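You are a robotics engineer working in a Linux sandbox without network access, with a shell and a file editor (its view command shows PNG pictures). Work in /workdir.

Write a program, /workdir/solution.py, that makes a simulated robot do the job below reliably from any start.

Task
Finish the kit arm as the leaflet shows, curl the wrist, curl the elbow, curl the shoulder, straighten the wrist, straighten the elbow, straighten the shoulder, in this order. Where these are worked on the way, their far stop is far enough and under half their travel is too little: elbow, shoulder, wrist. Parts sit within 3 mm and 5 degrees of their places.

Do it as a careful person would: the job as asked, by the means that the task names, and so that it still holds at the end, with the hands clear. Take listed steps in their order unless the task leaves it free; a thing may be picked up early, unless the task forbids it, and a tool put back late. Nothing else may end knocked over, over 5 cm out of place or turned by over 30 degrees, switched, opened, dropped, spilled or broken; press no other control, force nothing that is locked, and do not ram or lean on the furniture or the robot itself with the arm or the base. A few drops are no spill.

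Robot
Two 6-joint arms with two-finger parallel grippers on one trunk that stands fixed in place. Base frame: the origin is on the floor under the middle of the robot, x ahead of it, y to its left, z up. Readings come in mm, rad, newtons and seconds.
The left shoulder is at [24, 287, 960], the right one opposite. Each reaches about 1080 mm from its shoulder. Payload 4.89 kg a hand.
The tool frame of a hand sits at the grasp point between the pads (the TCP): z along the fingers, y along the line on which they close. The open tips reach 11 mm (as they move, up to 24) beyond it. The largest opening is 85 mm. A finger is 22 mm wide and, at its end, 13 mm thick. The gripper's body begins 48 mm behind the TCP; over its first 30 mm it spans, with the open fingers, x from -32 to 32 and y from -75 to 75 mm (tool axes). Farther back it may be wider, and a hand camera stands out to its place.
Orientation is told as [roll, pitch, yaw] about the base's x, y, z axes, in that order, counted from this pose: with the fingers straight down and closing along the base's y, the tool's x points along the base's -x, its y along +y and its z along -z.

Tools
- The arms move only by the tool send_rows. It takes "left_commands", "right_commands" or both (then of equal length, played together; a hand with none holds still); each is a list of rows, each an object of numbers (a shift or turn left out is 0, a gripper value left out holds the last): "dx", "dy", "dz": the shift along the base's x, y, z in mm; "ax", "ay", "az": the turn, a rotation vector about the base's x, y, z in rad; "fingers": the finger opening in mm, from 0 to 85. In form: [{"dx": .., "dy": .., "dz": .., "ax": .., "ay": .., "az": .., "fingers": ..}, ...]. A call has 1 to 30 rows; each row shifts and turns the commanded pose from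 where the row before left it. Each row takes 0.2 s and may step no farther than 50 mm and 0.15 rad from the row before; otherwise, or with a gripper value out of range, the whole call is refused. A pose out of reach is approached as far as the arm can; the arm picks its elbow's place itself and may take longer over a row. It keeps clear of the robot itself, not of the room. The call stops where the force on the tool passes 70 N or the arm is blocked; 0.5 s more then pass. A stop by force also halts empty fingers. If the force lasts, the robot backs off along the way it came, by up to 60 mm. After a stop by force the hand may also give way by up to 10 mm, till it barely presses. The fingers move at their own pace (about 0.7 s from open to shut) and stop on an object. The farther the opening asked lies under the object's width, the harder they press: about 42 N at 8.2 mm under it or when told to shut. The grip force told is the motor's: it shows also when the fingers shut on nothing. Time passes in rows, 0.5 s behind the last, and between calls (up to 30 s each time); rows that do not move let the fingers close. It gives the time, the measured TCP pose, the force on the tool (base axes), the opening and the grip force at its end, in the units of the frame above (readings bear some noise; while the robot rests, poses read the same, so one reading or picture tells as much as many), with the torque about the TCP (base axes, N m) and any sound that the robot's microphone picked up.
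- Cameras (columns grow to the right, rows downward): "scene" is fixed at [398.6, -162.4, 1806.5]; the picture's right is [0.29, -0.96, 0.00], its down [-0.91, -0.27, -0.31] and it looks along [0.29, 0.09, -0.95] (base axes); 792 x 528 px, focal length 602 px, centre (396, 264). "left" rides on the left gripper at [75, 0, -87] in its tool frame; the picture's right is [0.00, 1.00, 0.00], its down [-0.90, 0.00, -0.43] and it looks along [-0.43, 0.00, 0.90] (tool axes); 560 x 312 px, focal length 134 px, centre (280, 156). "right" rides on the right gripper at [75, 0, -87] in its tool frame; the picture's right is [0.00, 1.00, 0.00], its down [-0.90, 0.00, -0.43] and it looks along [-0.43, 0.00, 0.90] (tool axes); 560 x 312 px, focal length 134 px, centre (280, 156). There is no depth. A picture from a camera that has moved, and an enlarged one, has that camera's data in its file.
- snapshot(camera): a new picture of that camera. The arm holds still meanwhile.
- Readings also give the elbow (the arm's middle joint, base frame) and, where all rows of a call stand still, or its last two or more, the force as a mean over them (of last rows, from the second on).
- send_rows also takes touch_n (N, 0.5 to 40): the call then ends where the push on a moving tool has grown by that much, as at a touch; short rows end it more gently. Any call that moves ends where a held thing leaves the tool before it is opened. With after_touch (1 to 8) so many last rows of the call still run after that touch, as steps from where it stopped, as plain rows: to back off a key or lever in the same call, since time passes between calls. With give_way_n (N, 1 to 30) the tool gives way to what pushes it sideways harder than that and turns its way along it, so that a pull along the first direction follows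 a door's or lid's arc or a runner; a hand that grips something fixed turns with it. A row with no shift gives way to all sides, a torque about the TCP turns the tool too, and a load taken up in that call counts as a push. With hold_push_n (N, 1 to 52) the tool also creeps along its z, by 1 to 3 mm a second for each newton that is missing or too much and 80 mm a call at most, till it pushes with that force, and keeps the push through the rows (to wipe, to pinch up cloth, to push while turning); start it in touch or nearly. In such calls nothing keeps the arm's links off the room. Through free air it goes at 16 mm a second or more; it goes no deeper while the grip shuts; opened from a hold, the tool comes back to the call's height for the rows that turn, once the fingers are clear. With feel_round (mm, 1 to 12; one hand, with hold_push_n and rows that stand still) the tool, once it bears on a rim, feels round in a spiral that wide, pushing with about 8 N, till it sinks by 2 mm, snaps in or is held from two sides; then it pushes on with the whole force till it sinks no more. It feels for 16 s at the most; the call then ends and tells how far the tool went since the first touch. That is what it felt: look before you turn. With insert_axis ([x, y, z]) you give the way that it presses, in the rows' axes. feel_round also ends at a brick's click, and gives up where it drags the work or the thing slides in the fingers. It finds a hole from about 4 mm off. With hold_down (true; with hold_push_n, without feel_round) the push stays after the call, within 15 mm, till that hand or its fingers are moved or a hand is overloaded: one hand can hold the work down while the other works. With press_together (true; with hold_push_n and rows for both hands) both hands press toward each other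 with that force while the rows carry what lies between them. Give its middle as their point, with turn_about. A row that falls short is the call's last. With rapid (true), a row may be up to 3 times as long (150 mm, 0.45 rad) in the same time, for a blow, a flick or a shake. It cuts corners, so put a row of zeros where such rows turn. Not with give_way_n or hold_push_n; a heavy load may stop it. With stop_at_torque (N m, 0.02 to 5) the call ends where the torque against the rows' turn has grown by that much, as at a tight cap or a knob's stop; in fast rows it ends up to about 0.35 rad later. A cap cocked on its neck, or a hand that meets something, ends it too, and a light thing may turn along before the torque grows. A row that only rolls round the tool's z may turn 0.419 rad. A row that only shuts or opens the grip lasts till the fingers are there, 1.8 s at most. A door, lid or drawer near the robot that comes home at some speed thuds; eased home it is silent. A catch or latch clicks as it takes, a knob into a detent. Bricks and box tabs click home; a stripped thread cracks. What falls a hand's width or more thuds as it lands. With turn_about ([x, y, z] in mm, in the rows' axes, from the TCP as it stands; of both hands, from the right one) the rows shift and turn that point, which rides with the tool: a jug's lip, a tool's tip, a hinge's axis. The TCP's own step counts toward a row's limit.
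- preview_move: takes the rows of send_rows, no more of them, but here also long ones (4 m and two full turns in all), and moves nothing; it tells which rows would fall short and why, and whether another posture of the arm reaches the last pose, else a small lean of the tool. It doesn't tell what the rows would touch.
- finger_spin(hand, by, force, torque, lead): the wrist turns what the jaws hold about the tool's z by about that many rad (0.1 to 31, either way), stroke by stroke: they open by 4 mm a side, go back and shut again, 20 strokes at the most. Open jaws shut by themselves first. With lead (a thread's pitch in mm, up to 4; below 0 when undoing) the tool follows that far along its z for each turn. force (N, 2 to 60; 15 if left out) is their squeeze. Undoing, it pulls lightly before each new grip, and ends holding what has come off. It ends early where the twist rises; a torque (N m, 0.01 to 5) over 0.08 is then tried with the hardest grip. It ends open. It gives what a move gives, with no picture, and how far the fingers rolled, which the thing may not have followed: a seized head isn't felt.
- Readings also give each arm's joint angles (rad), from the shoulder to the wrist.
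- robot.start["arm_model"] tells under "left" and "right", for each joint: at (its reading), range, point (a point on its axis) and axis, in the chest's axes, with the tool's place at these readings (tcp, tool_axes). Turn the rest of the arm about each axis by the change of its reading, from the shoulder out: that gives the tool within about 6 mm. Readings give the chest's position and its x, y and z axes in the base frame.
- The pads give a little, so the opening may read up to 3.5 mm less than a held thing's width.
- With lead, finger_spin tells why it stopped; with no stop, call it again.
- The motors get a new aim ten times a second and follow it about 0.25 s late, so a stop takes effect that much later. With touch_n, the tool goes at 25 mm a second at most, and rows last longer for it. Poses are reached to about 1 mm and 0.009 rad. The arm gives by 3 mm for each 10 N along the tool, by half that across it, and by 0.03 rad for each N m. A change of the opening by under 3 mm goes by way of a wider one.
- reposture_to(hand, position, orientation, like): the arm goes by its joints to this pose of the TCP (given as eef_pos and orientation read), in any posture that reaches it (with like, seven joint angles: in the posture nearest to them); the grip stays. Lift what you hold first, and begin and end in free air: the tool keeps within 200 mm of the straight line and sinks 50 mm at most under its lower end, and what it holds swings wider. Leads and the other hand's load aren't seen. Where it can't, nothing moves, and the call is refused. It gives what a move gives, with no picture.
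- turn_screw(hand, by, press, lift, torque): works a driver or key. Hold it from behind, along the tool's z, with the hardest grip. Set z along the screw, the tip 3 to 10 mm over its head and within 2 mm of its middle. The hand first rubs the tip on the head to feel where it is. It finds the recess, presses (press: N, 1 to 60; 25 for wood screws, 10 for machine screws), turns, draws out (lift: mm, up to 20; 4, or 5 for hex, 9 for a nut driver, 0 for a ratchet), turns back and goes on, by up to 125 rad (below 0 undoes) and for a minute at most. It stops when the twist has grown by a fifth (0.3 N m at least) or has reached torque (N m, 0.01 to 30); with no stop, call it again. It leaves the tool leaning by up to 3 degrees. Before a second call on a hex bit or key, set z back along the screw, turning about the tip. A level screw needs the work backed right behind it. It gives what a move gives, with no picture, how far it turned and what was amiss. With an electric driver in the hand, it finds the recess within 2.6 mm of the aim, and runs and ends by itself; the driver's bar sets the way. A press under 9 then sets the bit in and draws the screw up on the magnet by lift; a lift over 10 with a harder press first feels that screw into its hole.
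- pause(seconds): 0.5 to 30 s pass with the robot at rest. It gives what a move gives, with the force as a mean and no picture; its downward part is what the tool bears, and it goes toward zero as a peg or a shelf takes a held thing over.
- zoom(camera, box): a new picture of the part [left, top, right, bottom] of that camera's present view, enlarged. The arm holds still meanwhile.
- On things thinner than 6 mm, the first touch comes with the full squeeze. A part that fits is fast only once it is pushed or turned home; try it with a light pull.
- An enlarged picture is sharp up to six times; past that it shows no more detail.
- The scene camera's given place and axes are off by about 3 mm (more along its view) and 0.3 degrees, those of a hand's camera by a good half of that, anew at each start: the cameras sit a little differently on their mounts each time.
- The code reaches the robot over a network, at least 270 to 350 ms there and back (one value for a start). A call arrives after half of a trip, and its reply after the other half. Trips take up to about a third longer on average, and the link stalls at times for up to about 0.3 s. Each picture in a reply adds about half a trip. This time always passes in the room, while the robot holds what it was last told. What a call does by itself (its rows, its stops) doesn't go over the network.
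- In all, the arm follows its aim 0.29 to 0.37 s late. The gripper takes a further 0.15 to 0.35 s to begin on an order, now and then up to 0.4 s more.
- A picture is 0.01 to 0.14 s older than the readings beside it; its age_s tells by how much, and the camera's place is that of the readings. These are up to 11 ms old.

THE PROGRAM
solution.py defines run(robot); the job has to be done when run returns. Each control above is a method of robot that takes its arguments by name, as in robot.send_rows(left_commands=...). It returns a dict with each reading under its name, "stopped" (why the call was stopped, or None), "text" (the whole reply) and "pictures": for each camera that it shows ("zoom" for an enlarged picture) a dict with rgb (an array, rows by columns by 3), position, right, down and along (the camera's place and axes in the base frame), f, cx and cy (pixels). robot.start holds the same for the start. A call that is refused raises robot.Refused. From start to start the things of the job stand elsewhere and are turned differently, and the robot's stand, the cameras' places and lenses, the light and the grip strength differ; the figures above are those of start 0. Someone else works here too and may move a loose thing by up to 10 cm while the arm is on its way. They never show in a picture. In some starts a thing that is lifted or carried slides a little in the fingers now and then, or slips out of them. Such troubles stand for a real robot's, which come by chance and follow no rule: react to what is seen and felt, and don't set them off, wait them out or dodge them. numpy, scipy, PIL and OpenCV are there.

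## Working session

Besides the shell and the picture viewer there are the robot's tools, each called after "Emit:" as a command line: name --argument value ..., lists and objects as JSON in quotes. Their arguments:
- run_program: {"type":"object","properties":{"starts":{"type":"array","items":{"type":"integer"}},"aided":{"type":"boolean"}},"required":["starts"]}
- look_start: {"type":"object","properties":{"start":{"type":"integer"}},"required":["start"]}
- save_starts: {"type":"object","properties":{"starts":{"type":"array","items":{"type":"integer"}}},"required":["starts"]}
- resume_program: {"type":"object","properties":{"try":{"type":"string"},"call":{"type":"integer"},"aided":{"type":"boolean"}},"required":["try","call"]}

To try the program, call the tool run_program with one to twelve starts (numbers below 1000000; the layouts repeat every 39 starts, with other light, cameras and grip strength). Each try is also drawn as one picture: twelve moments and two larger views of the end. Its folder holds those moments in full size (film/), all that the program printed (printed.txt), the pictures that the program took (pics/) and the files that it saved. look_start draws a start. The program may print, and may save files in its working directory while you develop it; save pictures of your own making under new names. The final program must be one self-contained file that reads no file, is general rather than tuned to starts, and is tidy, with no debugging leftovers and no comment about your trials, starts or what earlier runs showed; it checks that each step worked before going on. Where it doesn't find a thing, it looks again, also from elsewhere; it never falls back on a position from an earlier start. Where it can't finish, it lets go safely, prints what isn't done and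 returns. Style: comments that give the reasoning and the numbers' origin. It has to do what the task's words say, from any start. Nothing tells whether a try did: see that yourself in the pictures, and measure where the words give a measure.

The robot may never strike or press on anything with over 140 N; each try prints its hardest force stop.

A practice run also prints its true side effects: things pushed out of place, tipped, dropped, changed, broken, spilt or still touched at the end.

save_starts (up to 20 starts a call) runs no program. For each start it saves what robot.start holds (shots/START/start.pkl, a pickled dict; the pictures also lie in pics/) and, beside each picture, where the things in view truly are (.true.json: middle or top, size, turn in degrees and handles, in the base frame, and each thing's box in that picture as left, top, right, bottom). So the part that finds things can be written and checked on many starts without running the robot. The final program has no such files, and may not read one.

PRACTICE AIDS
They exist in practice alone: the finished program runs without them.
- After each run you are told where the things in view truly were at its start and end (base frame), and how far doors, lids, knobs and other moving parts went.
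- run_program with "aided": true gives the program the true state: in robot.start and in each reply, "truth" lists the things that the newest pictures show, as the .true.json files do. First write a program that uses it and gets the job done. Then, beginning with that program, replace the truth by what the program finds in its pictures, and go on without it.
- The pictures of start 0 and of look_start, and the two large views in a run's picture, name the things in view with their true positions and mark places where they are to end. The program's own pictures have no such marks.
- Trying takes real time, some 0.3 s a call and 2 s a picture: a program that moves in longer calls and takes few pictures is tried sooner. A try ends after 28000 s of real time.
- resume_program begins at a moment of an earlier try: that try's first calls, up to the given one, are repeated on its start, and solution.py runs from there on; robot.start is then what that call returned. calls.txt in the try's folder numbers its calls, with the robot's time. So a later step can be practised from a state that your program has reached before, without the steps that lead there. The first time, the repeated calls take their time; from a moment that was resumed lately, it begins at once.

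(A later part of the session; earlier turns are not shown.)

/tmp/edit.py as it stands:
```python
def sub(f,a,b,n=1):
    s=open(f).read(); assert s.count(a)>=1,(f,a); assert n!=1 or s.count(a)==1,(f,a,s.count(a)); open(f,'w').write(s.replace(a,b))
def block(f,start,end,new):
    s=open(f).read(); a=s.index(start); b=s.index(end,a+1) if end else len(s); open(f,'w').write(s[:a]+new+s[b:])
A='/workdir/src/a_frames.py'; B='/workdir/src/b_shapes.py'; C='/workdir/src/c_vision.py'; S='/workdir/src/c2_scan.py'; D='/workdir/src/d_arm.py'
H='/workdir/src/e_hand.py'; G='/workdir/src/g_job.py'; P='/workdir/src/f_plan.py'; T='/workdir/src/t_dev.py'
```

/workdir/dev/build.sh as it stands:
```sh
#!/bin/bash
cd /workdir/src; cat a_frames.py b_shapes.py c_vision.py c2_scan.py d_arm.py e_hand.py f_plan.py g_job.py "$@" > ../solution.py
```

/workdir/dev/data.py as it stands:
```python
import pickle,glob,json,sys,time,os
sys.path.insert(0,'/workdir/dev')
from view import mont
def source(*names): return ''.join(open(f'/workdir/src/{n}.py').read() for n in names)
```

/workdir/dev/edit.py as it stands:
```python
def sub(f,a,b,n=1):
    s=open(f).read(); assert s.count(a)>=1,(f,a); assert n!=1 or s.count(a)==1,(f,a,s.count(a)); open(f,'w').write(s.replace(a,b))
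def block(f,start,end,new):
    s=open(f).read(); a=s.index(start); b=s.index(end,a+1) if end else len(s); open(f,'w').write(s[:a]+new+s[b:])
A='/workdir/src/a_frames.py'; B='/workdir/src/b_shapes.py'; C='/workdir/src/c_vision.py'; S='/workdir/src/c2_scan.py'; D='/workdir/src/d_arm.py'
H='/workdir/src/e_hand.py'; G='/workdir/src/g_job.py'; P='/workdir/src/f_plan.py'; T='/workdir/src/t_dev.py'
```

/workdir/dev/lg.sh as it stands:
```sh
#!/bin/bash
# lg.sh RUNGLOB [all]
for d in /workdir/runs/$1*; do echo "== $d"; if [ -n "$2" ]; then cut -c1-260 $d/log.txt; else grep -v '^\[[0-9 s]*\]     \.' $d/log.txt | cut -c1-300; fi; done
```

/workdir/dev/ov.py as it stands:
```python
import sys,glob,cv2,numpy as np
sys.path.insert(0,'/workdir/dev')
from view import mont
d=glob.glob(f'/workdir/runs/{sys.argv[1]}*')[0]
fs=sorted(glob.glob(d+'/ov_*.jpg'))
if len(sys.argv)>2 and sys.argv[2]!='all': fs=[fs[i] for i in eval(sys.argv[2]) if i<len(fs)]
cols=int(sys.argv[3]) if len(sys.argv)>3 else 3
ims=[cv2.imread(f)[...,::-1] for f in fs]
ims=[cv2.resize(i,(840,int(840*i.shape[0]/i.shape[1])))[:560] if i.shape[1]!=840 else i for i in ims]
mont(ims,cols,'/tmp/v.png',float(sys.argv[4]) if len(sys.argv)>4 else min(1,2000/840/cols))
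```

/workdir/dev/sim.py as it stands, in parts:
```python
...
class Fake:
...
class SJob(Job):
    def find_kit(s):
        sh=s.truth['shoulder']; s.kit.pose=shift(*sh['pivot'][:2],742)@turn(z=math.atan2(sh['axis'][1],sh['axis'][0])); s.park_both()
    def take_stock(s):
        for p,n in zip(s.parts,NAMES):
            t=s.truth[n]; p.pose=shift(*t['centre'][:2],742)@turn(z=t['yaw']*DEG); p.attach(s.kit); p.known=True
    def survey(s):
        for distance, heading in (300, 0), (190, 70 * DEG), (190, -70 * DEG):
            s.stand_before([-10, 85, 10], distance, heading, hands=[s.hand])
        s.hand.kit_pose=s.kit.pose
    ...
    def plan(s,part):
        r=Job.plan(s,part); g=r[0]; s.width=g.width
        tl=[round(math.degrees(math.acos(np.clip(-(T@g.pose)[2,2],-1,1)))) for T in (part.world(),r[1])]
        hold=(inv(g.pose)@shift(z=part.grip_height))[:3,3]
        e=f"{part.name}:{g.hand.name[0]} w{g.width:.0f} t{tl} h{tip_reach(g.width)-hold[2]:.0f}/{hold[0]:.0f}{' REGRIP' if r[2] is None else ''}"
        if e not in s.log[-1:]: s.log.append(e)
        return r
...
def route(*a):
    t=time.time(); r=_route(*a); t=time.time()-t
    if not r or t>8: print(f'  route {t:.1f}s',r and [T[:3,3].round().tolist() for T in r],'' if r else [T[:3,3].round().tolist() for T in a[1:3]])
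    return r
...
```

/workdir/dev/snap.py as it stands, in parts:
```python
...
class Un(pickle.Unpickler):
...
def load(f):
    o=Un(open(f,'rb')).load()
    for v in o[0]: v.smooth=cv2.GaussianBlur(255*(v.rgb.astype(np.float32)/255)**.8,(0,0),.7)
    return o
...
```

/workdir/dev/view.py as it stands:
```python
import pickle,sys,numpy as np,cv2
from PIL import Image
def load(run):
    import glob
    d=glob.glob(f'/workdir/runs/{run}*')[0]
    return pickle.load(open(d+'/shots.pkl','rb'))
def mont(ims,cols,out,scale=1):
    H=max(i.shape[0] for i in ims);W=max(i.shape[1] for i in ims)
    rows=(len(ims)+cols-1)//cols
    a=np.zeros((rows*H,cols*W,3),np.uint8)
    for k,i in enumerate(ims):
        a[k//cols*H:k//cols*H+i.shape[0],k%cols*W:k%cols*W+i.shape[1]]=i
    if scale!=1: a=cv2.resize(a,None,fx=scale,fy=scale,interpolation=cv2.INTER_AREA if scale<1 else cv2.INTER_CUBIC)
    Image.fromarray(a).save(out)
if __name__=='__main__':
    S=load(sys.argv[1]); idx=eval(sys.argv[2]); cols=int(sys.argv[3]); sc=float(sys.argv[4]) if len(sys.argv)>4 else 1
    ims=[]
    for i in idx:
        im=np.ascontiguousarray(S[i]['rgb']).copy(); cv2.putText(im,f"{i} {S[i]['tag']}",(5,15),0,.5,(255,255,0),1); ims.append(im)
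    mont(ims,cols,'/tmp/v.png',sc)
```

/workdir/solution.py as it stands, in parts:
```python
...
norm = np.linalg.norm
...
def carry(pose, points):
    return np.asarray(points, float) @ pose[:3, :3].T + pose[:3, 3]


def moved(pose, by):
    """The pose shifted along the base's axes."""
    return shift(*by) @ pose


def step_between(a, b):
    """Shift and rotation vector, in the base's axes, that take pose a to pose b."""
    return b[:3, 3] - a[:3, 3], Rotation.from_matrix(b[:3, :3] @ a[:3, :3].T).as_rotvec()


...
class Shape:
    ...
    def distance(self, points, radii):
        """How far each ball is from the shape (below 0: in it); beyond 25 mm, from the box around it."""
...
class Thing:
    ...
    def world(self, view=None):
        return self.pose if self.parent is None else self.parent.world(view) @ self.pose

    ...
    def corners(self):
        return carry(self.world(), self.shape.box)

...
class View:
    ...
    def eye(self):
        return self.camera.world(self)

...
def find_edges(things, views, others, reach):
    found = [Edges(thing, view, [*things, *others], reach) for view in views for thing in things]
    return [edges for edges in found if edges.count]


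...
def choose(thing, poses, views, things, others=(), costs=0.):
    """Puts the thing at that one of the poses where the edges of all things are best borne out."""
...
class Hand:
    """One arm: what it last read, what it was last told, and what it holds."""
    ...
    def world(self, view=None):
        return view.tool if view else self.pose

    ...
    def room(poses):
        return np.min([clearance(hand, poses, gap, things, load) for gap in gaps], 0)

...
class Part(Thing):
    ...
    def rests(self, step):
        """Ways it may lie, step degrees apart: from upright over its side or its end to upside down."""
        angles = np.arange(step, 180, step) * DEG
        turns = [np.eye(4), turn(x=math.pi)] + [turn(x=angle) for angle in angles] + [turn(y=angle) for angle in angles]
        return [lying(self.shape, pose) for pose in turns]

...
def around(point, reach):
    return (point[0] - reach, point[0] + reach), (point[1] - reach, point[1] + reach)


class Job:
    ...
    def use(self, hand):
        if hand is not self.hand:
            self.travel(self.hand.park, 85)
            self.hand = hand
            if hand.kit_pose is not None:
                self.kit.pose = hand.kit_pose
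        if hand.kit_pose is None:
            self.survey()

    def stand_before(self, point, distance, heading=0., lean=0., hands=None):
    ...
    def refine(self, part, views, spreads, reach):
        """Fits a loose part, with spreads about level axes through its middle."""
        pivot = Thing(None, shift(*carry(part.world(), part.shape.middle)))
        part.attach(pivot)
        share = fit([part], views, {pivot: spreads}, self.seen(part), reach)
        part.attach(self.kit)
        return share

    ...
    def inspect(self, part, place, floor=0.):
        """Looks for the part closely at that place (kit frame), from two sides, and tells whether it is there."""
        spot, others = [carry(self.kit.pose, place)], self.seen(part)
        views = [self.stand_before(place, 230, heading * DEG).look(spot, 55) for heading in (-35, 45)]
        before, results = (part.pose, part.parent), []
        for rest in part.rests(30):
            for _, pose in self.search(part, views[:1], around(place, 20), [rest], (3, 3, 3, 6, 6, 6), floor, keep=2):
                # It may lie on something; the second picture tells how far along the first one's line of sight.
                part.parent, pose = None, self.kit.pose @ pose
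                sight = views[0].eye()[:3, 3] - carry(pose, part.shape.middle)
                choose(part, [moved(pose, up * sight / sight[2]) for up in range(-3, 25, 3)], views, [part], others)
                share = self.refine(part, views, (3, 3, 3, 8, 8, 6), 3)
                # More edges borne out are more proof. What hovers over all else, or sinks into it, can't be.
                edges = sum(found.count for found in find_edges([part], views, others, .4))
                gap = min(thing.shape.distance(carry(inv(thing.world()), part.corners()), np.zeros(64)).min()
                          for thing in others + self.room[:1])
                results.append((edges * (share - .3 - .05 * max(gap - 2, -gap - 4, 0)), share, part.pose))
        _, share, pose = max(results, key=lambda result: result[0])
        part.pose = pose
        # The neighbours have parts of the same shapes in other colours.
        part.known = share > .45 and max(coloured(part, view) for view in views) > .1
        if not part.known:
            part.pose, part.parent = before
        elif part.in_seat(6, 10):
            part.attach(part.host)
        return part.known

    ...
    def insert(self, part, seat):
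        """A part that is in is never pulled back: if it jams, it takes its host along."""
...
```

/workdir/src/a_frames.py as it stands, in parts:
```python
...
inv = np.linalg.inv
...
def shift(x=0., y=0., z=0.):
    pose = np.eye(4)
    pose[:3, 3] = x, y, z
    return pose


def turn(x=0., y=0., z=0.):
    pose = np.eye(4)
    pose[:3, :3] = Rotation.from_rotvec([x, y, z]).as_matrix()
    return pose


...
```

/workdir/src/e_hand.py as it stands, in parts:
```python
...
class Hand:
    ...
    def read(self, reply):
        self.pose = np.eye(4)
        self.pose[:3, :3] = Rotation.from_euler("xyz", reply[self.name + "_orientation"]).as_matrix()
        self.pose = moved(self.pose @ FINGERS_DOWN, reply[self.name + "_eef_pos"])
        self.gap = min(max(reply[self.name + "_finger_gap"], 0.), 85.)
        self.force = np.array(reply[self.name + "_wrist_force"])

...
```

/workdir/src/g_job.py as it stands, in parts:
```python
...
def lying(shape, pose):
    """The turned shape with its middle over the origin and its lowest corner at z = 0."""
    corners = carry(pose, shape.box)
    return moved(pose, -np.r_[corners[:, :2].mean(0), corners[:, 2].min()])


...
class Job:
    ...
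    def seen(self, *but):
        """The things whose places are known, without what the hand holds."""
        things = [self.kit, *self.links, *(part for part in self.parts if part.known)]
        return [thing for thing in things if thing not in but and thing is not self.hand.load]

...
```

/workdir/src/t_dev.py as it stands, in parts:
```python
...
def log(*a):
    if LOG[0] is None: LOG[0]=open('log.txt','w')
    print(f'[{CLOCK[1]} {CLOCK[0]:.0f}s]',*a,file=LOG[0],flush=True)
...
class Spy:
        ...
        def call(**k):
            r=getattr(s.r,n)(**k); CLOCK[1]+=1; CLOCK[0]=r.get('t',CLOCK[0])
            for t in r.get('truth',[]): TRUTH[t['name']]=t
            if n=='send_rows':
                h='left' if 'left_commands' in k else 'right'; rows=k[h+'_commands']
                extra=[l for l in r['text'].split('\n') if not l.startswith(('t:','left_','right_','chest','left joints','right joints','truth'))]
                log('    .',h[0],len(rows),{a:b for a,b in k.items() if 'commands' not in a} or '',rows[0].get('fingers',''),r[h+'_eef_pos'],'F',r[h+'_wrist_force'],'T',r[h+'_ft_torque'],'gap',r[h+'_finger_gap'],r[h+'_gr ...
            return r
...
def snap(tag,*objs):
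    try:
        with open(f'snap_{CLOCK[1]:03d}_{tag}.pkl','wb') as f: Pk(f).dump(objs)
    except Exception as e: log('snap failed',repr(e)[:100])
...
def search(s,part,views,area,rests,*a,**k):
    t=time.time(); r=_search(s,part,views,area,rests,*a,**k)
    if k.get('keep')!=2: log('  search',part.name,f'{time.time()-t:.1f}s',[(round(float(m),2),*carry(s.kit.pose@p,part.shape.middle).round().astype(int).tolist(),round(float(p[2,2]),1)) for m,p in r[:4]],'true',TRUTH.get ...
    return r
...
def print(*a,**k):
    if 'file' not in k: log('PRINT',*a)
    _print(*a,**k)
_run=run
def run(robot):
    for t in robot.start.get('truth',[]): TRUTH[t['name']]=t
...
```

```bash
cd /workdir; dev/lg.sh 018_start3 | grep -E 'survey|measure_load|check_seat|measure_arm' | sed -E 's/moved.*(err)/\1/' | cut -c1-190 | head -22; python dev/ov.py 018_start12 "[17,18,19,20]" 2
```

```text
[21 48s] survey ->  kit 677.6 29.2 741.4 | -0.0 -0.0 -44.7 true [677.0, 30.0, 827.0] cam [ 76.5  -0.3 -89.7] share 0.81 ov9-14 cpu 6
[32 76s] measure_load battery ->  err [0.2 0.2 0. ] yaw -0.2 tilt 0/0 angles 0.0/0.0 0.0/0.0 0.0/0.0 kit 677.8 29.6 741.4 | 0.0 -0.0 -44.7 share 0.80 ov16-16 cpu 0
[40 87s] check_seat battery left ->  True at -0.5 0.1 -0.3 | 0.7 -0.0 -0.0 err [0.7 0.7 0.1] yaw 0.3 tilt 1/0 ev 0.73 share 0.82 ov17-17 cpu 0
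[51 113s] measure_load servo board ->  err [-0.1 -0.7  0. ] yaw 0.5 tilt 0/0 angles 0.0/0.0 0.0/0.0 0.0/0.0 kit 677.9 28.8 741.4 | -0.0 0.0 -44.7 share 0.69 ov19-19 cpu 0
[62 129s] check_seat servo board left ->  True at 0.0 0.0 0.0 | 0.0 0.0 0.0 err [-0.  -1.  -0.1] yaw 0.3 tilt 0/0 ev 0.74 share 0.76 ov20-20 cpu 0
[72 148s] measure_load receiver ->  err [-0.1  0.1 -0.2] yaw 0.6 tilt 0/1 angles 0.0/0.0 0.0/0.0 0.0/0.0 kit 677.5 28.6 741.4 | -0.0 -0.0 -44.7 share 0.82 ov22-22 cpu 0
[87 168s] check_seat receiver left ->  True at 0.4 -0.2 1.0 | -0.2 0.0 -0.0 err [-0.9 -0.6 -1.4] yaw 0.3 tilt 0/0 ev 0.81 share 0.84 ov23-23 cpu 0
[90 180s] check_seat receiver left ->  True at -0.2 0.2 0.8 | 2.0 0.6 1.0 err [-1.3  0.4 -1.5] yaw 1.4 tilt 2/0 ev 0.61 share 0.64 ov24-24 cpu 0
[100 195s] check_seat receiver left ->  True at 0.0 0.0 0.0 | 0.0 0.0 0.0 err [-1.4 -0.2 -0.3] yaw 0.3 tilt 0/2 ev 0.67 share 0.73 ov25-25 cpu 0
[111 224s] measure_load claw servo ->  err [-0.7 -1.5 -2. ] yaw -0.3 tilt 0/0 angles 0.2/0.0 0.1/0.0 -1.0/0.0 kit 677.3 29.1 741.4 | -0.0 0.0 -44.9 share 0.57 ov27-27 cpu 0
[124 242s] check_seat claw servo left ->  True at 0.0 0.0 0.0 | 0.0 0.0 0.0 err [ 0.1 -1.2 -0.4] yaw 0.1 tilt 1/0 ev 0.64 share 0.76 ov28-28 cpu 0
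[135 274s] measure_load claw ->  err [-0.7 -0.6 -1.3] yaw 0.4 tilt 1/1 angles -0.4/-0.0 0.3/-0.0 -0.4/-0.0 kit 676.1 28.0 741.4 | -0.0 0.0 -44.9 share 0.78 ov30-30 cpu 0
[149 294s] check_seat claw left ->  True at 0.0 0.0 0.0 | 0.0 0.0 0.0 err [-0.2 -1.5 -0.6] yaw 0.2 tilt 0/0 ev 0.40 share 0.60 ov31-31 cpu 0
[151 300s] check_seat battery left ->  True at 1.1 -0.9 -0.3 | -1.4 0.4 0.1 err [-2.  -2.   0.1] yaw 0.3 tilt 1/0 ev 0.29 share 0.34 ov32-32 cpu 0
[152 300s] check_seat servo board left ->  True at 0.0 0.0 0.0 | 0.0 0.0 0.0 err [ 0.4 -0.5 -0.1] yaw 0.3 tilt 0/0 ev 0.77 share 0.80 ov33-33 cpu 0
[153 300s] check_seat receiver left ->  True at 0.0 0.0 0.0 | 0.0 0.0 0.0 err [ 0.2 -0.7 -0.3] yaw 0.3 tilt 0/2 ev 0.71 share 0.80 ov34-34 cpu 0
[156 306s] measure_arm ->  angles 0.1/0.0 -0.1/0.0 -0.0/0.0 share 0.75 ov35-36 cpu 2
[157 306s] check_seat claw left ->  True at 0.0 0.0 0.0 | 0.0 0.0 0.0 err [ 4.4 -3.4 -0.6] yaw 0.5 tilt 0/0 ev 0.43 share 0.45 ov37-37 cpu 0
[168 332s] measure_arm ->  angles -0.3/0.0 3.5/2.8 48.8/50.0 share 0.66 ov38-39 cpu 2
[179 359s] measure_arm ->  angles 0.8/0.8 79.2/80.0 50.6/50.0 share 0.61 ov40-41 cpu 2
[190 382s] measure_arm ->  angles 29.9/30.0 79.0/80.0 51.0/50.0 share 0.64 ov42-43 cpu 2
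[200 409s] measure_arm ->  angles 30.0/30.0 77.6/78.4 0.7/0.1 share 0.54 ov44-45 cpu 2
```

View /tmp/v.png

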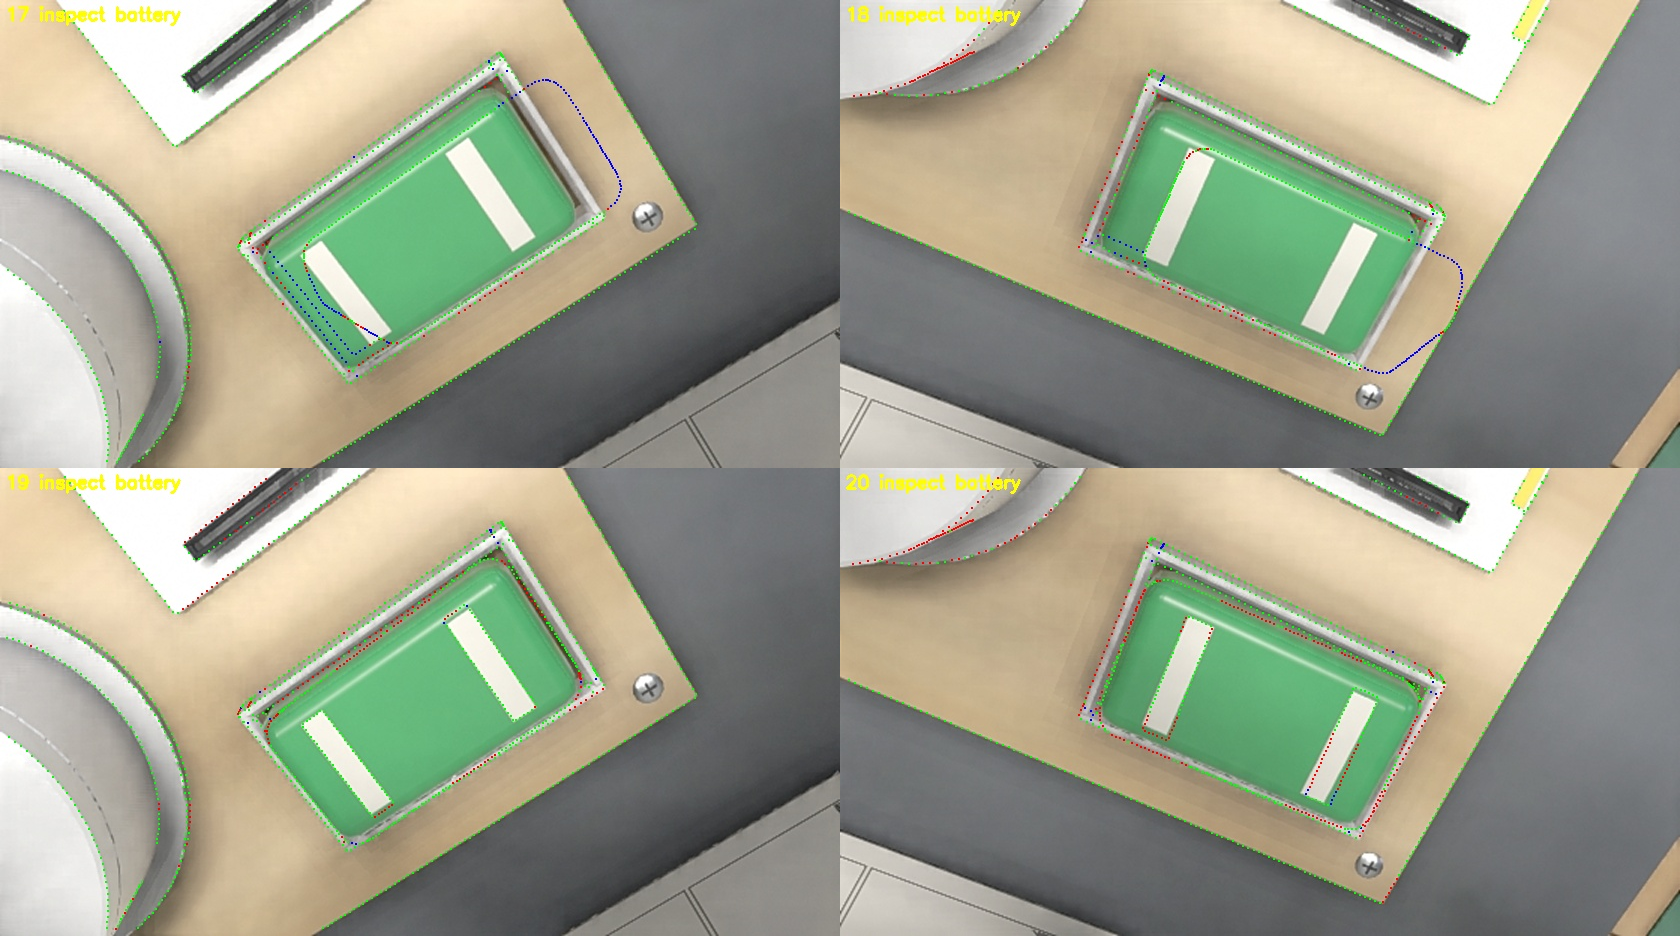

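```bash
cd /workdir; cat > dev/z4.py <<'EOF'
exec(open('/workdir/dev/snap.py').read())
for d in sorted(glob.glob('/workdir/runs/'+sys.argv[1])):
    out=[]
    for f in sorted(glob.glob(d+'/snap_*.pkl')):
        n=f.split('_',3)[-1][:-4]
        if n not in('survey','measure_load','measure_arm','check_seat'): continue
        o=Un(open(f,'rb')).load(); kit,hand,T=o[2],o[3],o[8]; sh=T['shoulder']
        e=(inv(shift(*sh['pivot'][:2],742)@turn(z=math.atan2(sh['axis'][1],sh['axis'][0])))@kit.pose)
        out.append(f"{ {'survey':'S'+hand.name[0],'measure_load':'l','measure_arm':'A','check_seat':'c'}[n]}{e[0,3]:.1f},{e[1,3]:.1f}")
    print(d[14:],' '.join(out))
EOF
python dev/z4.py '018_*'
```

```text
018_start0 Sl-0.1,-0.1 l0.4,-0.0 c0.5,0.5 Sr-0.0,-0.1 l0.4,0.1 c-0.1,0.1 l0.1,-0.0 c0.2,-0.1 l0.2,0.6 c0.4,0.9 l0.2,0.6 c0.4,0.7 c0.3,0.2 c0.2,0.3 c0.3,0.3 A-0.1,0.1 c0.3,0.1 A-1.1,-0.1 A-0.4,0.1 A-1.3,-0.1 A-1.1,0.0 A-1.1,0.1 A-1.0,-0.5 A-0.3,-0.1 c-0.6,-0.2 c-0.7,-0.1 c-0.7,-0.1 A-1.1,-0.0 c-0.6,-0.1
018_start10 Sl-0.0,-0.2 l0.2,0.0 c0.2,-0.2 l-0.0,-0.3 c-0.2,0.0 l0.0,-0.3 c-0.2,-0.4 Sr0.1,0.0 l-0.0,-0.2 c0.2,0.2 l-0.1,0.1 c-0.5,0.2 c0.6,0.1 c0.5,0.2 c0.5,0.2 A0.3,0.4 c1.7,0.4 A0.9,-0.2 A0.4,0.5 A0.4,0.6 A0.5,0.3 A0.8,0.6 A0.4,0.3 A0.0,-0.1 A0.3,0.0 A0.5,0.0 A0.6,0.0 c0.3,-0.4 c0.3,-0.4 c0.3,-0.5 A0.9,-0.2 c1.8,-0.2
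018_start12 Sl0.3,-0.0 l0.2,-0.1 c0.5,0.2 c0.4,0.1 l0.3,-0.2 c-0.0,0.2 l0.3,-0.6 c0.4,0.1 Sr-0.2,0.2 l0.0,0.4 l-0.3,0.4 l-0.2,0.4 c0.0,0.6 l-0.1,0.1 c-0.1,0.3 c-0.2,-0.1 c-0.0,-0.2 c-0.1,-0.1 A-0.0,0.5 c1.2,0.4 A-0.3,0.2 A0.0,0.1 A0.1,0.4 A0.2,0.4 A-0.0,0.0 A-0.4,0.0 c0.1,0.1 c0.0,0.1 c0.0,0.1 A0.8,-0.1 c2.2,-0.1
018_start15 Sl-0.1,-0.2 l0.2,-0.2 c0.2,-0.2 l0.8,0.1 c0.8,0.6 Sr0.3,-0.1 l1.0,0.3 c0.8,0.5 l0.2,-0.0 c0.5,-0.5 l0.3,-0.6 c0.4,-0.6 c0.6,0.5 c0.6,0.5 c0.6,0.5 A0.4,1.1 c1.5,1.1 A0.5,0.1 A0.8,0.6 A0.2,0.5 A0.4,0.7 A0.5,0.7 A1.0,0.4 A1.3,0.7 c0.6,0.3 c0.4,0.3 c0.4,0.3 A1.5,0.4 c3.2,0.5
018_start18 Sl0.0,-0.3 l0.2,-0.6 c0.7,-0.2 l0.5,-0.4 c0.5,-0.7 l0.5,-0.5 c0.3,-0.3 l-0.0,1.2 c0.2,2.5 l-0.0,1.6 c0.1,1.2 c-0.1,-0.4 c-0.0,-0.4 c-0.0,-0.4 A-0.5,0.4 c0.3,0.4 A0.1,-0.0 A-0.3,-0.1 A-1.0,-0.3 A-0.9,-0.2 A-0.6,-0.4 A-0.7,-0.5 c0.1,-0.0 c0.1,-0.1 c0.1,-0.1 A0.1,0.4 c1.8,0.3
018_start3 Sl1.0,-0.1 l0.8,0.3 c0.8,0.6 l1.5,-0.2 c1.5,-0.2 l1.3,-0.6 c1.6,-0.4 c0.5,-0.5 c0.1,-0.3 l0.8,-0.4 c0.9,-1.0 l0.8,-2.1 c0.9,-2.0 c1.3,-1.4 c1.6,0.6 c1.6,0.5 A3.6,0.7 c5.5,0.7 A3.2,0.5 A2.0,1.3 A2.3,1.1 A2.7,1.2 A3.2,0.7 A3.1,0.7 c1.6,0.5 c1.5,0.5 c1.5,0.5 A3.6,1.3 c5.5,1.0
018_start4 Sl-0.5,0.2 l0.4,-0.2 c0.4,0.4 l-0.5,0.2 c-0.5,0.2 l0.4,-0.2 c-0.4,0.3 c0.5,0.5 c0.4,0.3 Sr-0.3,-0.0 l-0.3,-0.5 c-0.2,-0.3 l-0.3,0.4 c-0.3,0.1 c0.2,0.3 c-0.0,0.2 c0.1,0.2 A0.5,0.2 c2.3,0.2 A0.5,0.2 A1.3,0.5 A0.7,0.2 A0.4,0.5 A0.6,-0.3 A0.2,-0.3 A1.0,-0.4 c0.3,0.0 c0.2,0.0 c0.2,0.0 A0.8,-0.1 c2.5,-0.1
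018_start7 Sl0.1,-0.2 l0.7,-0.4 c0.5,-0.1 l0.2,-0.1 c0.5,0.0 l0.6,-0.3 c0.8,-0.0 l0.0,-0.4 c0.2,-0.3 l0.0,-0.2 c0.3,-0.3 c0.5,0.1 c0.6,0.1 c0.7,0.1 A0.5,0.2 c1.0,0.2 A0.5,-0.4 A0.8,-0.3 A1.3,-0.1 A1.3,0.1 A0.8,-0.4 A0.7,-0.5 A1.0,0.1 c0.3,-0.2 c0.2,-0.2 c0.3,-0.2 A1.7,0.1 c3.2,-0.1
```

```bash
cd /workdir; cat > dev/e10.py <<'EOF'
import sys; sys.path.insert(0,'/workdir/dev')
from edit import *
sub(G,"""            self.hand = hand
            if hand.kit_pose is not None:
                self.kit.pose = hand.kit_pose
        if hand.kit_pose is None:
            self.survey()
""","""            self.hand = hand
        if hand.kit_pose is None:
            self.survey()
        self.kit.pose = hand.kit_pose                # a single picture may shift it by 3 mm along its line of sight
""")
block(G,"        before, results = (part.pose, part.parent), []\n        for rest in part.rests(30):","        _, share, pose = max(results","""        guesses = [self.kit.pose @ pose for rest in part.rests(30) for _, pose
                   in self.search(part, views[:1], around(place, 20), [rest], (3, 3, 3, 6, 6, 6), floor, keep=2)]
        seat = part.host.world() @ part.seats[0]     # its walls would hide the part's outline from the search
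        guesses += [seat] * int(norm(carry(seat, part.shape.middle) - spot) < 30)
        before, results = (part.pose, part.parent), []
        for pose in guesses:
            # It may lie on something; the second picture tells how far along the first one's line of sight.
            part.parent, sight = None, views[0].eye()[:3, 3] - carry(pose, part.shape.middle)
            choose(part, [moved(pose, up * sight / sight[2]) for up in range(-3, 25, 3)], views, [part], others)
            share = self.refine(part, views, (3, 3, 3, 8, 8, 6), 3)
            # More edges borne out are more proof. What hovers over all else, or sinks into it, can't be.
            edges = sum(found.count for found in find_edges([part], views, others, .4))
            gap = min(thing.shape.distance(carry(inv(thing.world()), part.corners()), np.zeros(64)).min()
                      for thing in others + self.room[:1])
            results.append((edges * (share - .3 - .05 * max(gap - 2, -gap - 4, 0)), share, part.pose))
""")
sub(T,"_run=run\n","""import random
DROPS=[0.]; RND=random.Random()
_send=Hand.send
def send(s,poses,fingers=None,**o):
    names=[f.name for f in traceback.extract_stack()]
    if s.load and fingers is None and 'travel' in names and 'free_hand' not in names and len(poses)>3 and getattr(s.load,'drops',0)<1 and RND.random()<DROPS[0]:
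        s.load.drops=getattr(s.load,'drops',0)+1
        k=RND.randrange(1,min(len(poses),26)); log('TEST DROP',s.load.name,k,len(poses),poses[k][:3,3].round())
        st=[s.aim,*poses[:k+3]]
        rows=[dict(zip(("dx","dy","dz","ax","ay","az"),map(float,np.concatenate(step_between(a,b))))) for a,b in zip(st,st[1:])]
        rows[k]['fingers']=float(min(85,s.gap+8))
        s.read(s.robot.call('send_rows',**{s.name+'_commands':rows})); s.aim=st[-1]
        _send(s,[s.aim]*3,0); return 'test drop'
    return _send(s,poses,fingers,**o)
Hand.send=send
_run=run
""")
sub(T,"    t=time.time()\n    try: _run","    t=time.time(); RND.seed(repr(robot.start['left_wrist_force'])+repr(robot.start['left_eef_pos'])+str(globals().get('SEED')))\n    try: _run")
EOF
python dev/e10.py; echo "DROPS[0]=.45; SEED=1" > src/t_drop.py; dev/build.sh t_dev.py t_drop.py; python -m py_compile solution.py; timeout 300 python dev/sim.py "[3]"
```

```text
== 3 [677.0, 30.0, 827.0] [0.71, -0.71, 0.0]
   battery:l w37 t[10, 10] h7/0; servo board:l w46 t[0, 0] h7/0; receiver:l w16 t[0, 0] h5/0; claw servo:l w12 t[0, 0] h9/0; claw:l w19 t[0, 0] h12/0; wr:l w30 50; el:l w19 80; sh:l w26 30; wr:l w22 0; el:l w33 0; sh:l w26 0
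   robot 295s calls 111 cpu 11
```

```bash
cd /workdir; cat > dev/mc.py <<'EOF'
import sys
ARGS=sys.argv[1:]; __name__='x'
exec(open('/workdir/dev/sim.py').read())
rng=np.random.default_rng(int(ARGS[0])); N=int(ARGS[1])
ATT={'up':np.eye(4),'down':turn(x=math.pi),'side':turn(x=math.pi/2),'end':turn(y=math.pi/2)}
CASES={0:['up','down'],1:['up','down'],2:['up','down','side'],3:['side','side','end','up'],4:['side','side','end','up']}
for n in range(N):
    k=int(rng.integers(20)); i=int(rng.integers(5)); att=rng.choice(CASES[i])
    st,t=load(k); rb=Fake(st); JOB=j=SJob(rb); rb.job=j; j.truth=t; j.log=[]; j.width=0
    j.find_kit(); j.take_stock()
    for h in j.hands: h.kit_pose=j.kit.pose
    for p in j.parts[:i]: p.pose,p.parent=p.seats[0],p.host
    j.robot.catches=max(0,i-1); p=j.parts[i]; a=p.pose[:2,3]; b=(inv(j.kit.pose)@p.host.world()@p.seats[0])[:2,3]
    while True:
        xy=a+(b-a)*rng.uniform()+rng.normal(0,10 if i<3 else 70,2); z=6.5*(abs(xy[0])<75 and -65<xy[1]<155)
        p.pose=shift(*xy,z)@turn(z=rng.uniform(0,6.3))@lying(p.shape,ATT[att])
        c=p.corners()+[0,0,.3]
        if -205<xy[0]<130 and xy[1]<265 and all(o.shape.distance(carry(inv(o.world()),c),np.zeros(64)).min()>0 for o in j.seen(p)): break
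    t0=time.time()
    try: g,goal,seat=j.plan(p); res=j.log[-1]+f' goalz {goal[2,2]:.1f}'
    except Trouble: res='NONE'
    print(k,p.name,att,xy.round(),z,round(math.degrees(math.atan2(p.pose[1,0],p.pose[0,0]))),'=>',res,f'{time.time()-t0:.0f}s',flush=True)
    if res=='NONE': pickle.dump((k,i,p.pose),open(f'/tmp/none_{ARGS[0]}_{n}.pkl','wb'))
EOF
(OMP_NUM_THREADS=1 OPENBLAS_NUM_THREADS=1 python dev/mc.py 1 400 > /tmp/mc1.txt 2>&1 &) ; sleep 20; cat /tmp/mc1.txt
```

```text
9 receiver side [-144. -134.] 0.0 153 => receiver:l w36 t[0, 0] h7/0 REGRIP goalz 0.0 1s
19 servo board down [-109.  191.] 0.0 175 => servo board:l w60 t[10, 10] h5/0 REGRIP goalz -1.0 3s
2 claw end [116.  14.] 0.0 14 => NONE 2s
19 claw servo end [  18. -115.] 0.0 -52 => claw servo:r w12 t[0, 0] h9/0 REGRIP goalz 0.0 1s
4 receiver side [-143.  213.] 0.0 -76 => receiver:l w36 t[0, 0] h7/0 REGRIP goalz 0.0 2s
5 claw side [-115.  -89.] 0.0 -58 => claw:l w34 t[30, 60] h4/-0 REGRIP goalz 1.0 0s
19 servo board up [-124.  219.] 0.0 -62 => servo board:r w60 t[10, 10] h5/0 goalz 1.0 1s
4 receiver side [-73. 143.] 6.5 76 => receiver:l w36 t[0, 0] h7/0 REGRIP goalz 0.0 0s
17 claw side [ 70. -37.] 6.5 2 => NONE 2s
1 claw servo side [-123. -133.] 0.0 -108 => claw servo:r w23 t[60, 30] h4/7 REGRIP goalz 1.0 0s
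15 battery up [-115.   26.] 0.0 107 => battery:l w37 t[0, 0] h9/0 goalz 1.0 0s
7 claw servo up [  -9. -218.] 0.0 142 => claw servo:l w12 t[0, 0] h9/0 goalz 1.0 1s
18 servo board up [-105.  150.] 0.0 -110 => servo board:l w60 t[0, 0] h5/0 goalz 1.0 0s
16 claw servo end [-45.  46.] 6.5 73 => claw servo:l w12 t[10, 10] h4/7 REGRIP goalz 0.0 2s
0 claw end [-72.  37.] 6.5 138 => claw:r w19 t[50, 40] h12/0 REGRIP goalz 1.0 1s
15 claw servo end [-164.    2.] 0.0 -54 => claw servo:r w12 t[30, 60] h7/4 REGRIP goalz 1.0 0s
4 claw servo side [-162.   21.] 0.0 10 => claw servo:l w23 t[30, 60] h4/7 REGRIP goalz 1.0 0s
16 battery up [-135. -153.] 0.0 -154 => battery:l w68 t[20, 20] h4/0 goalz 1.0 1s
```

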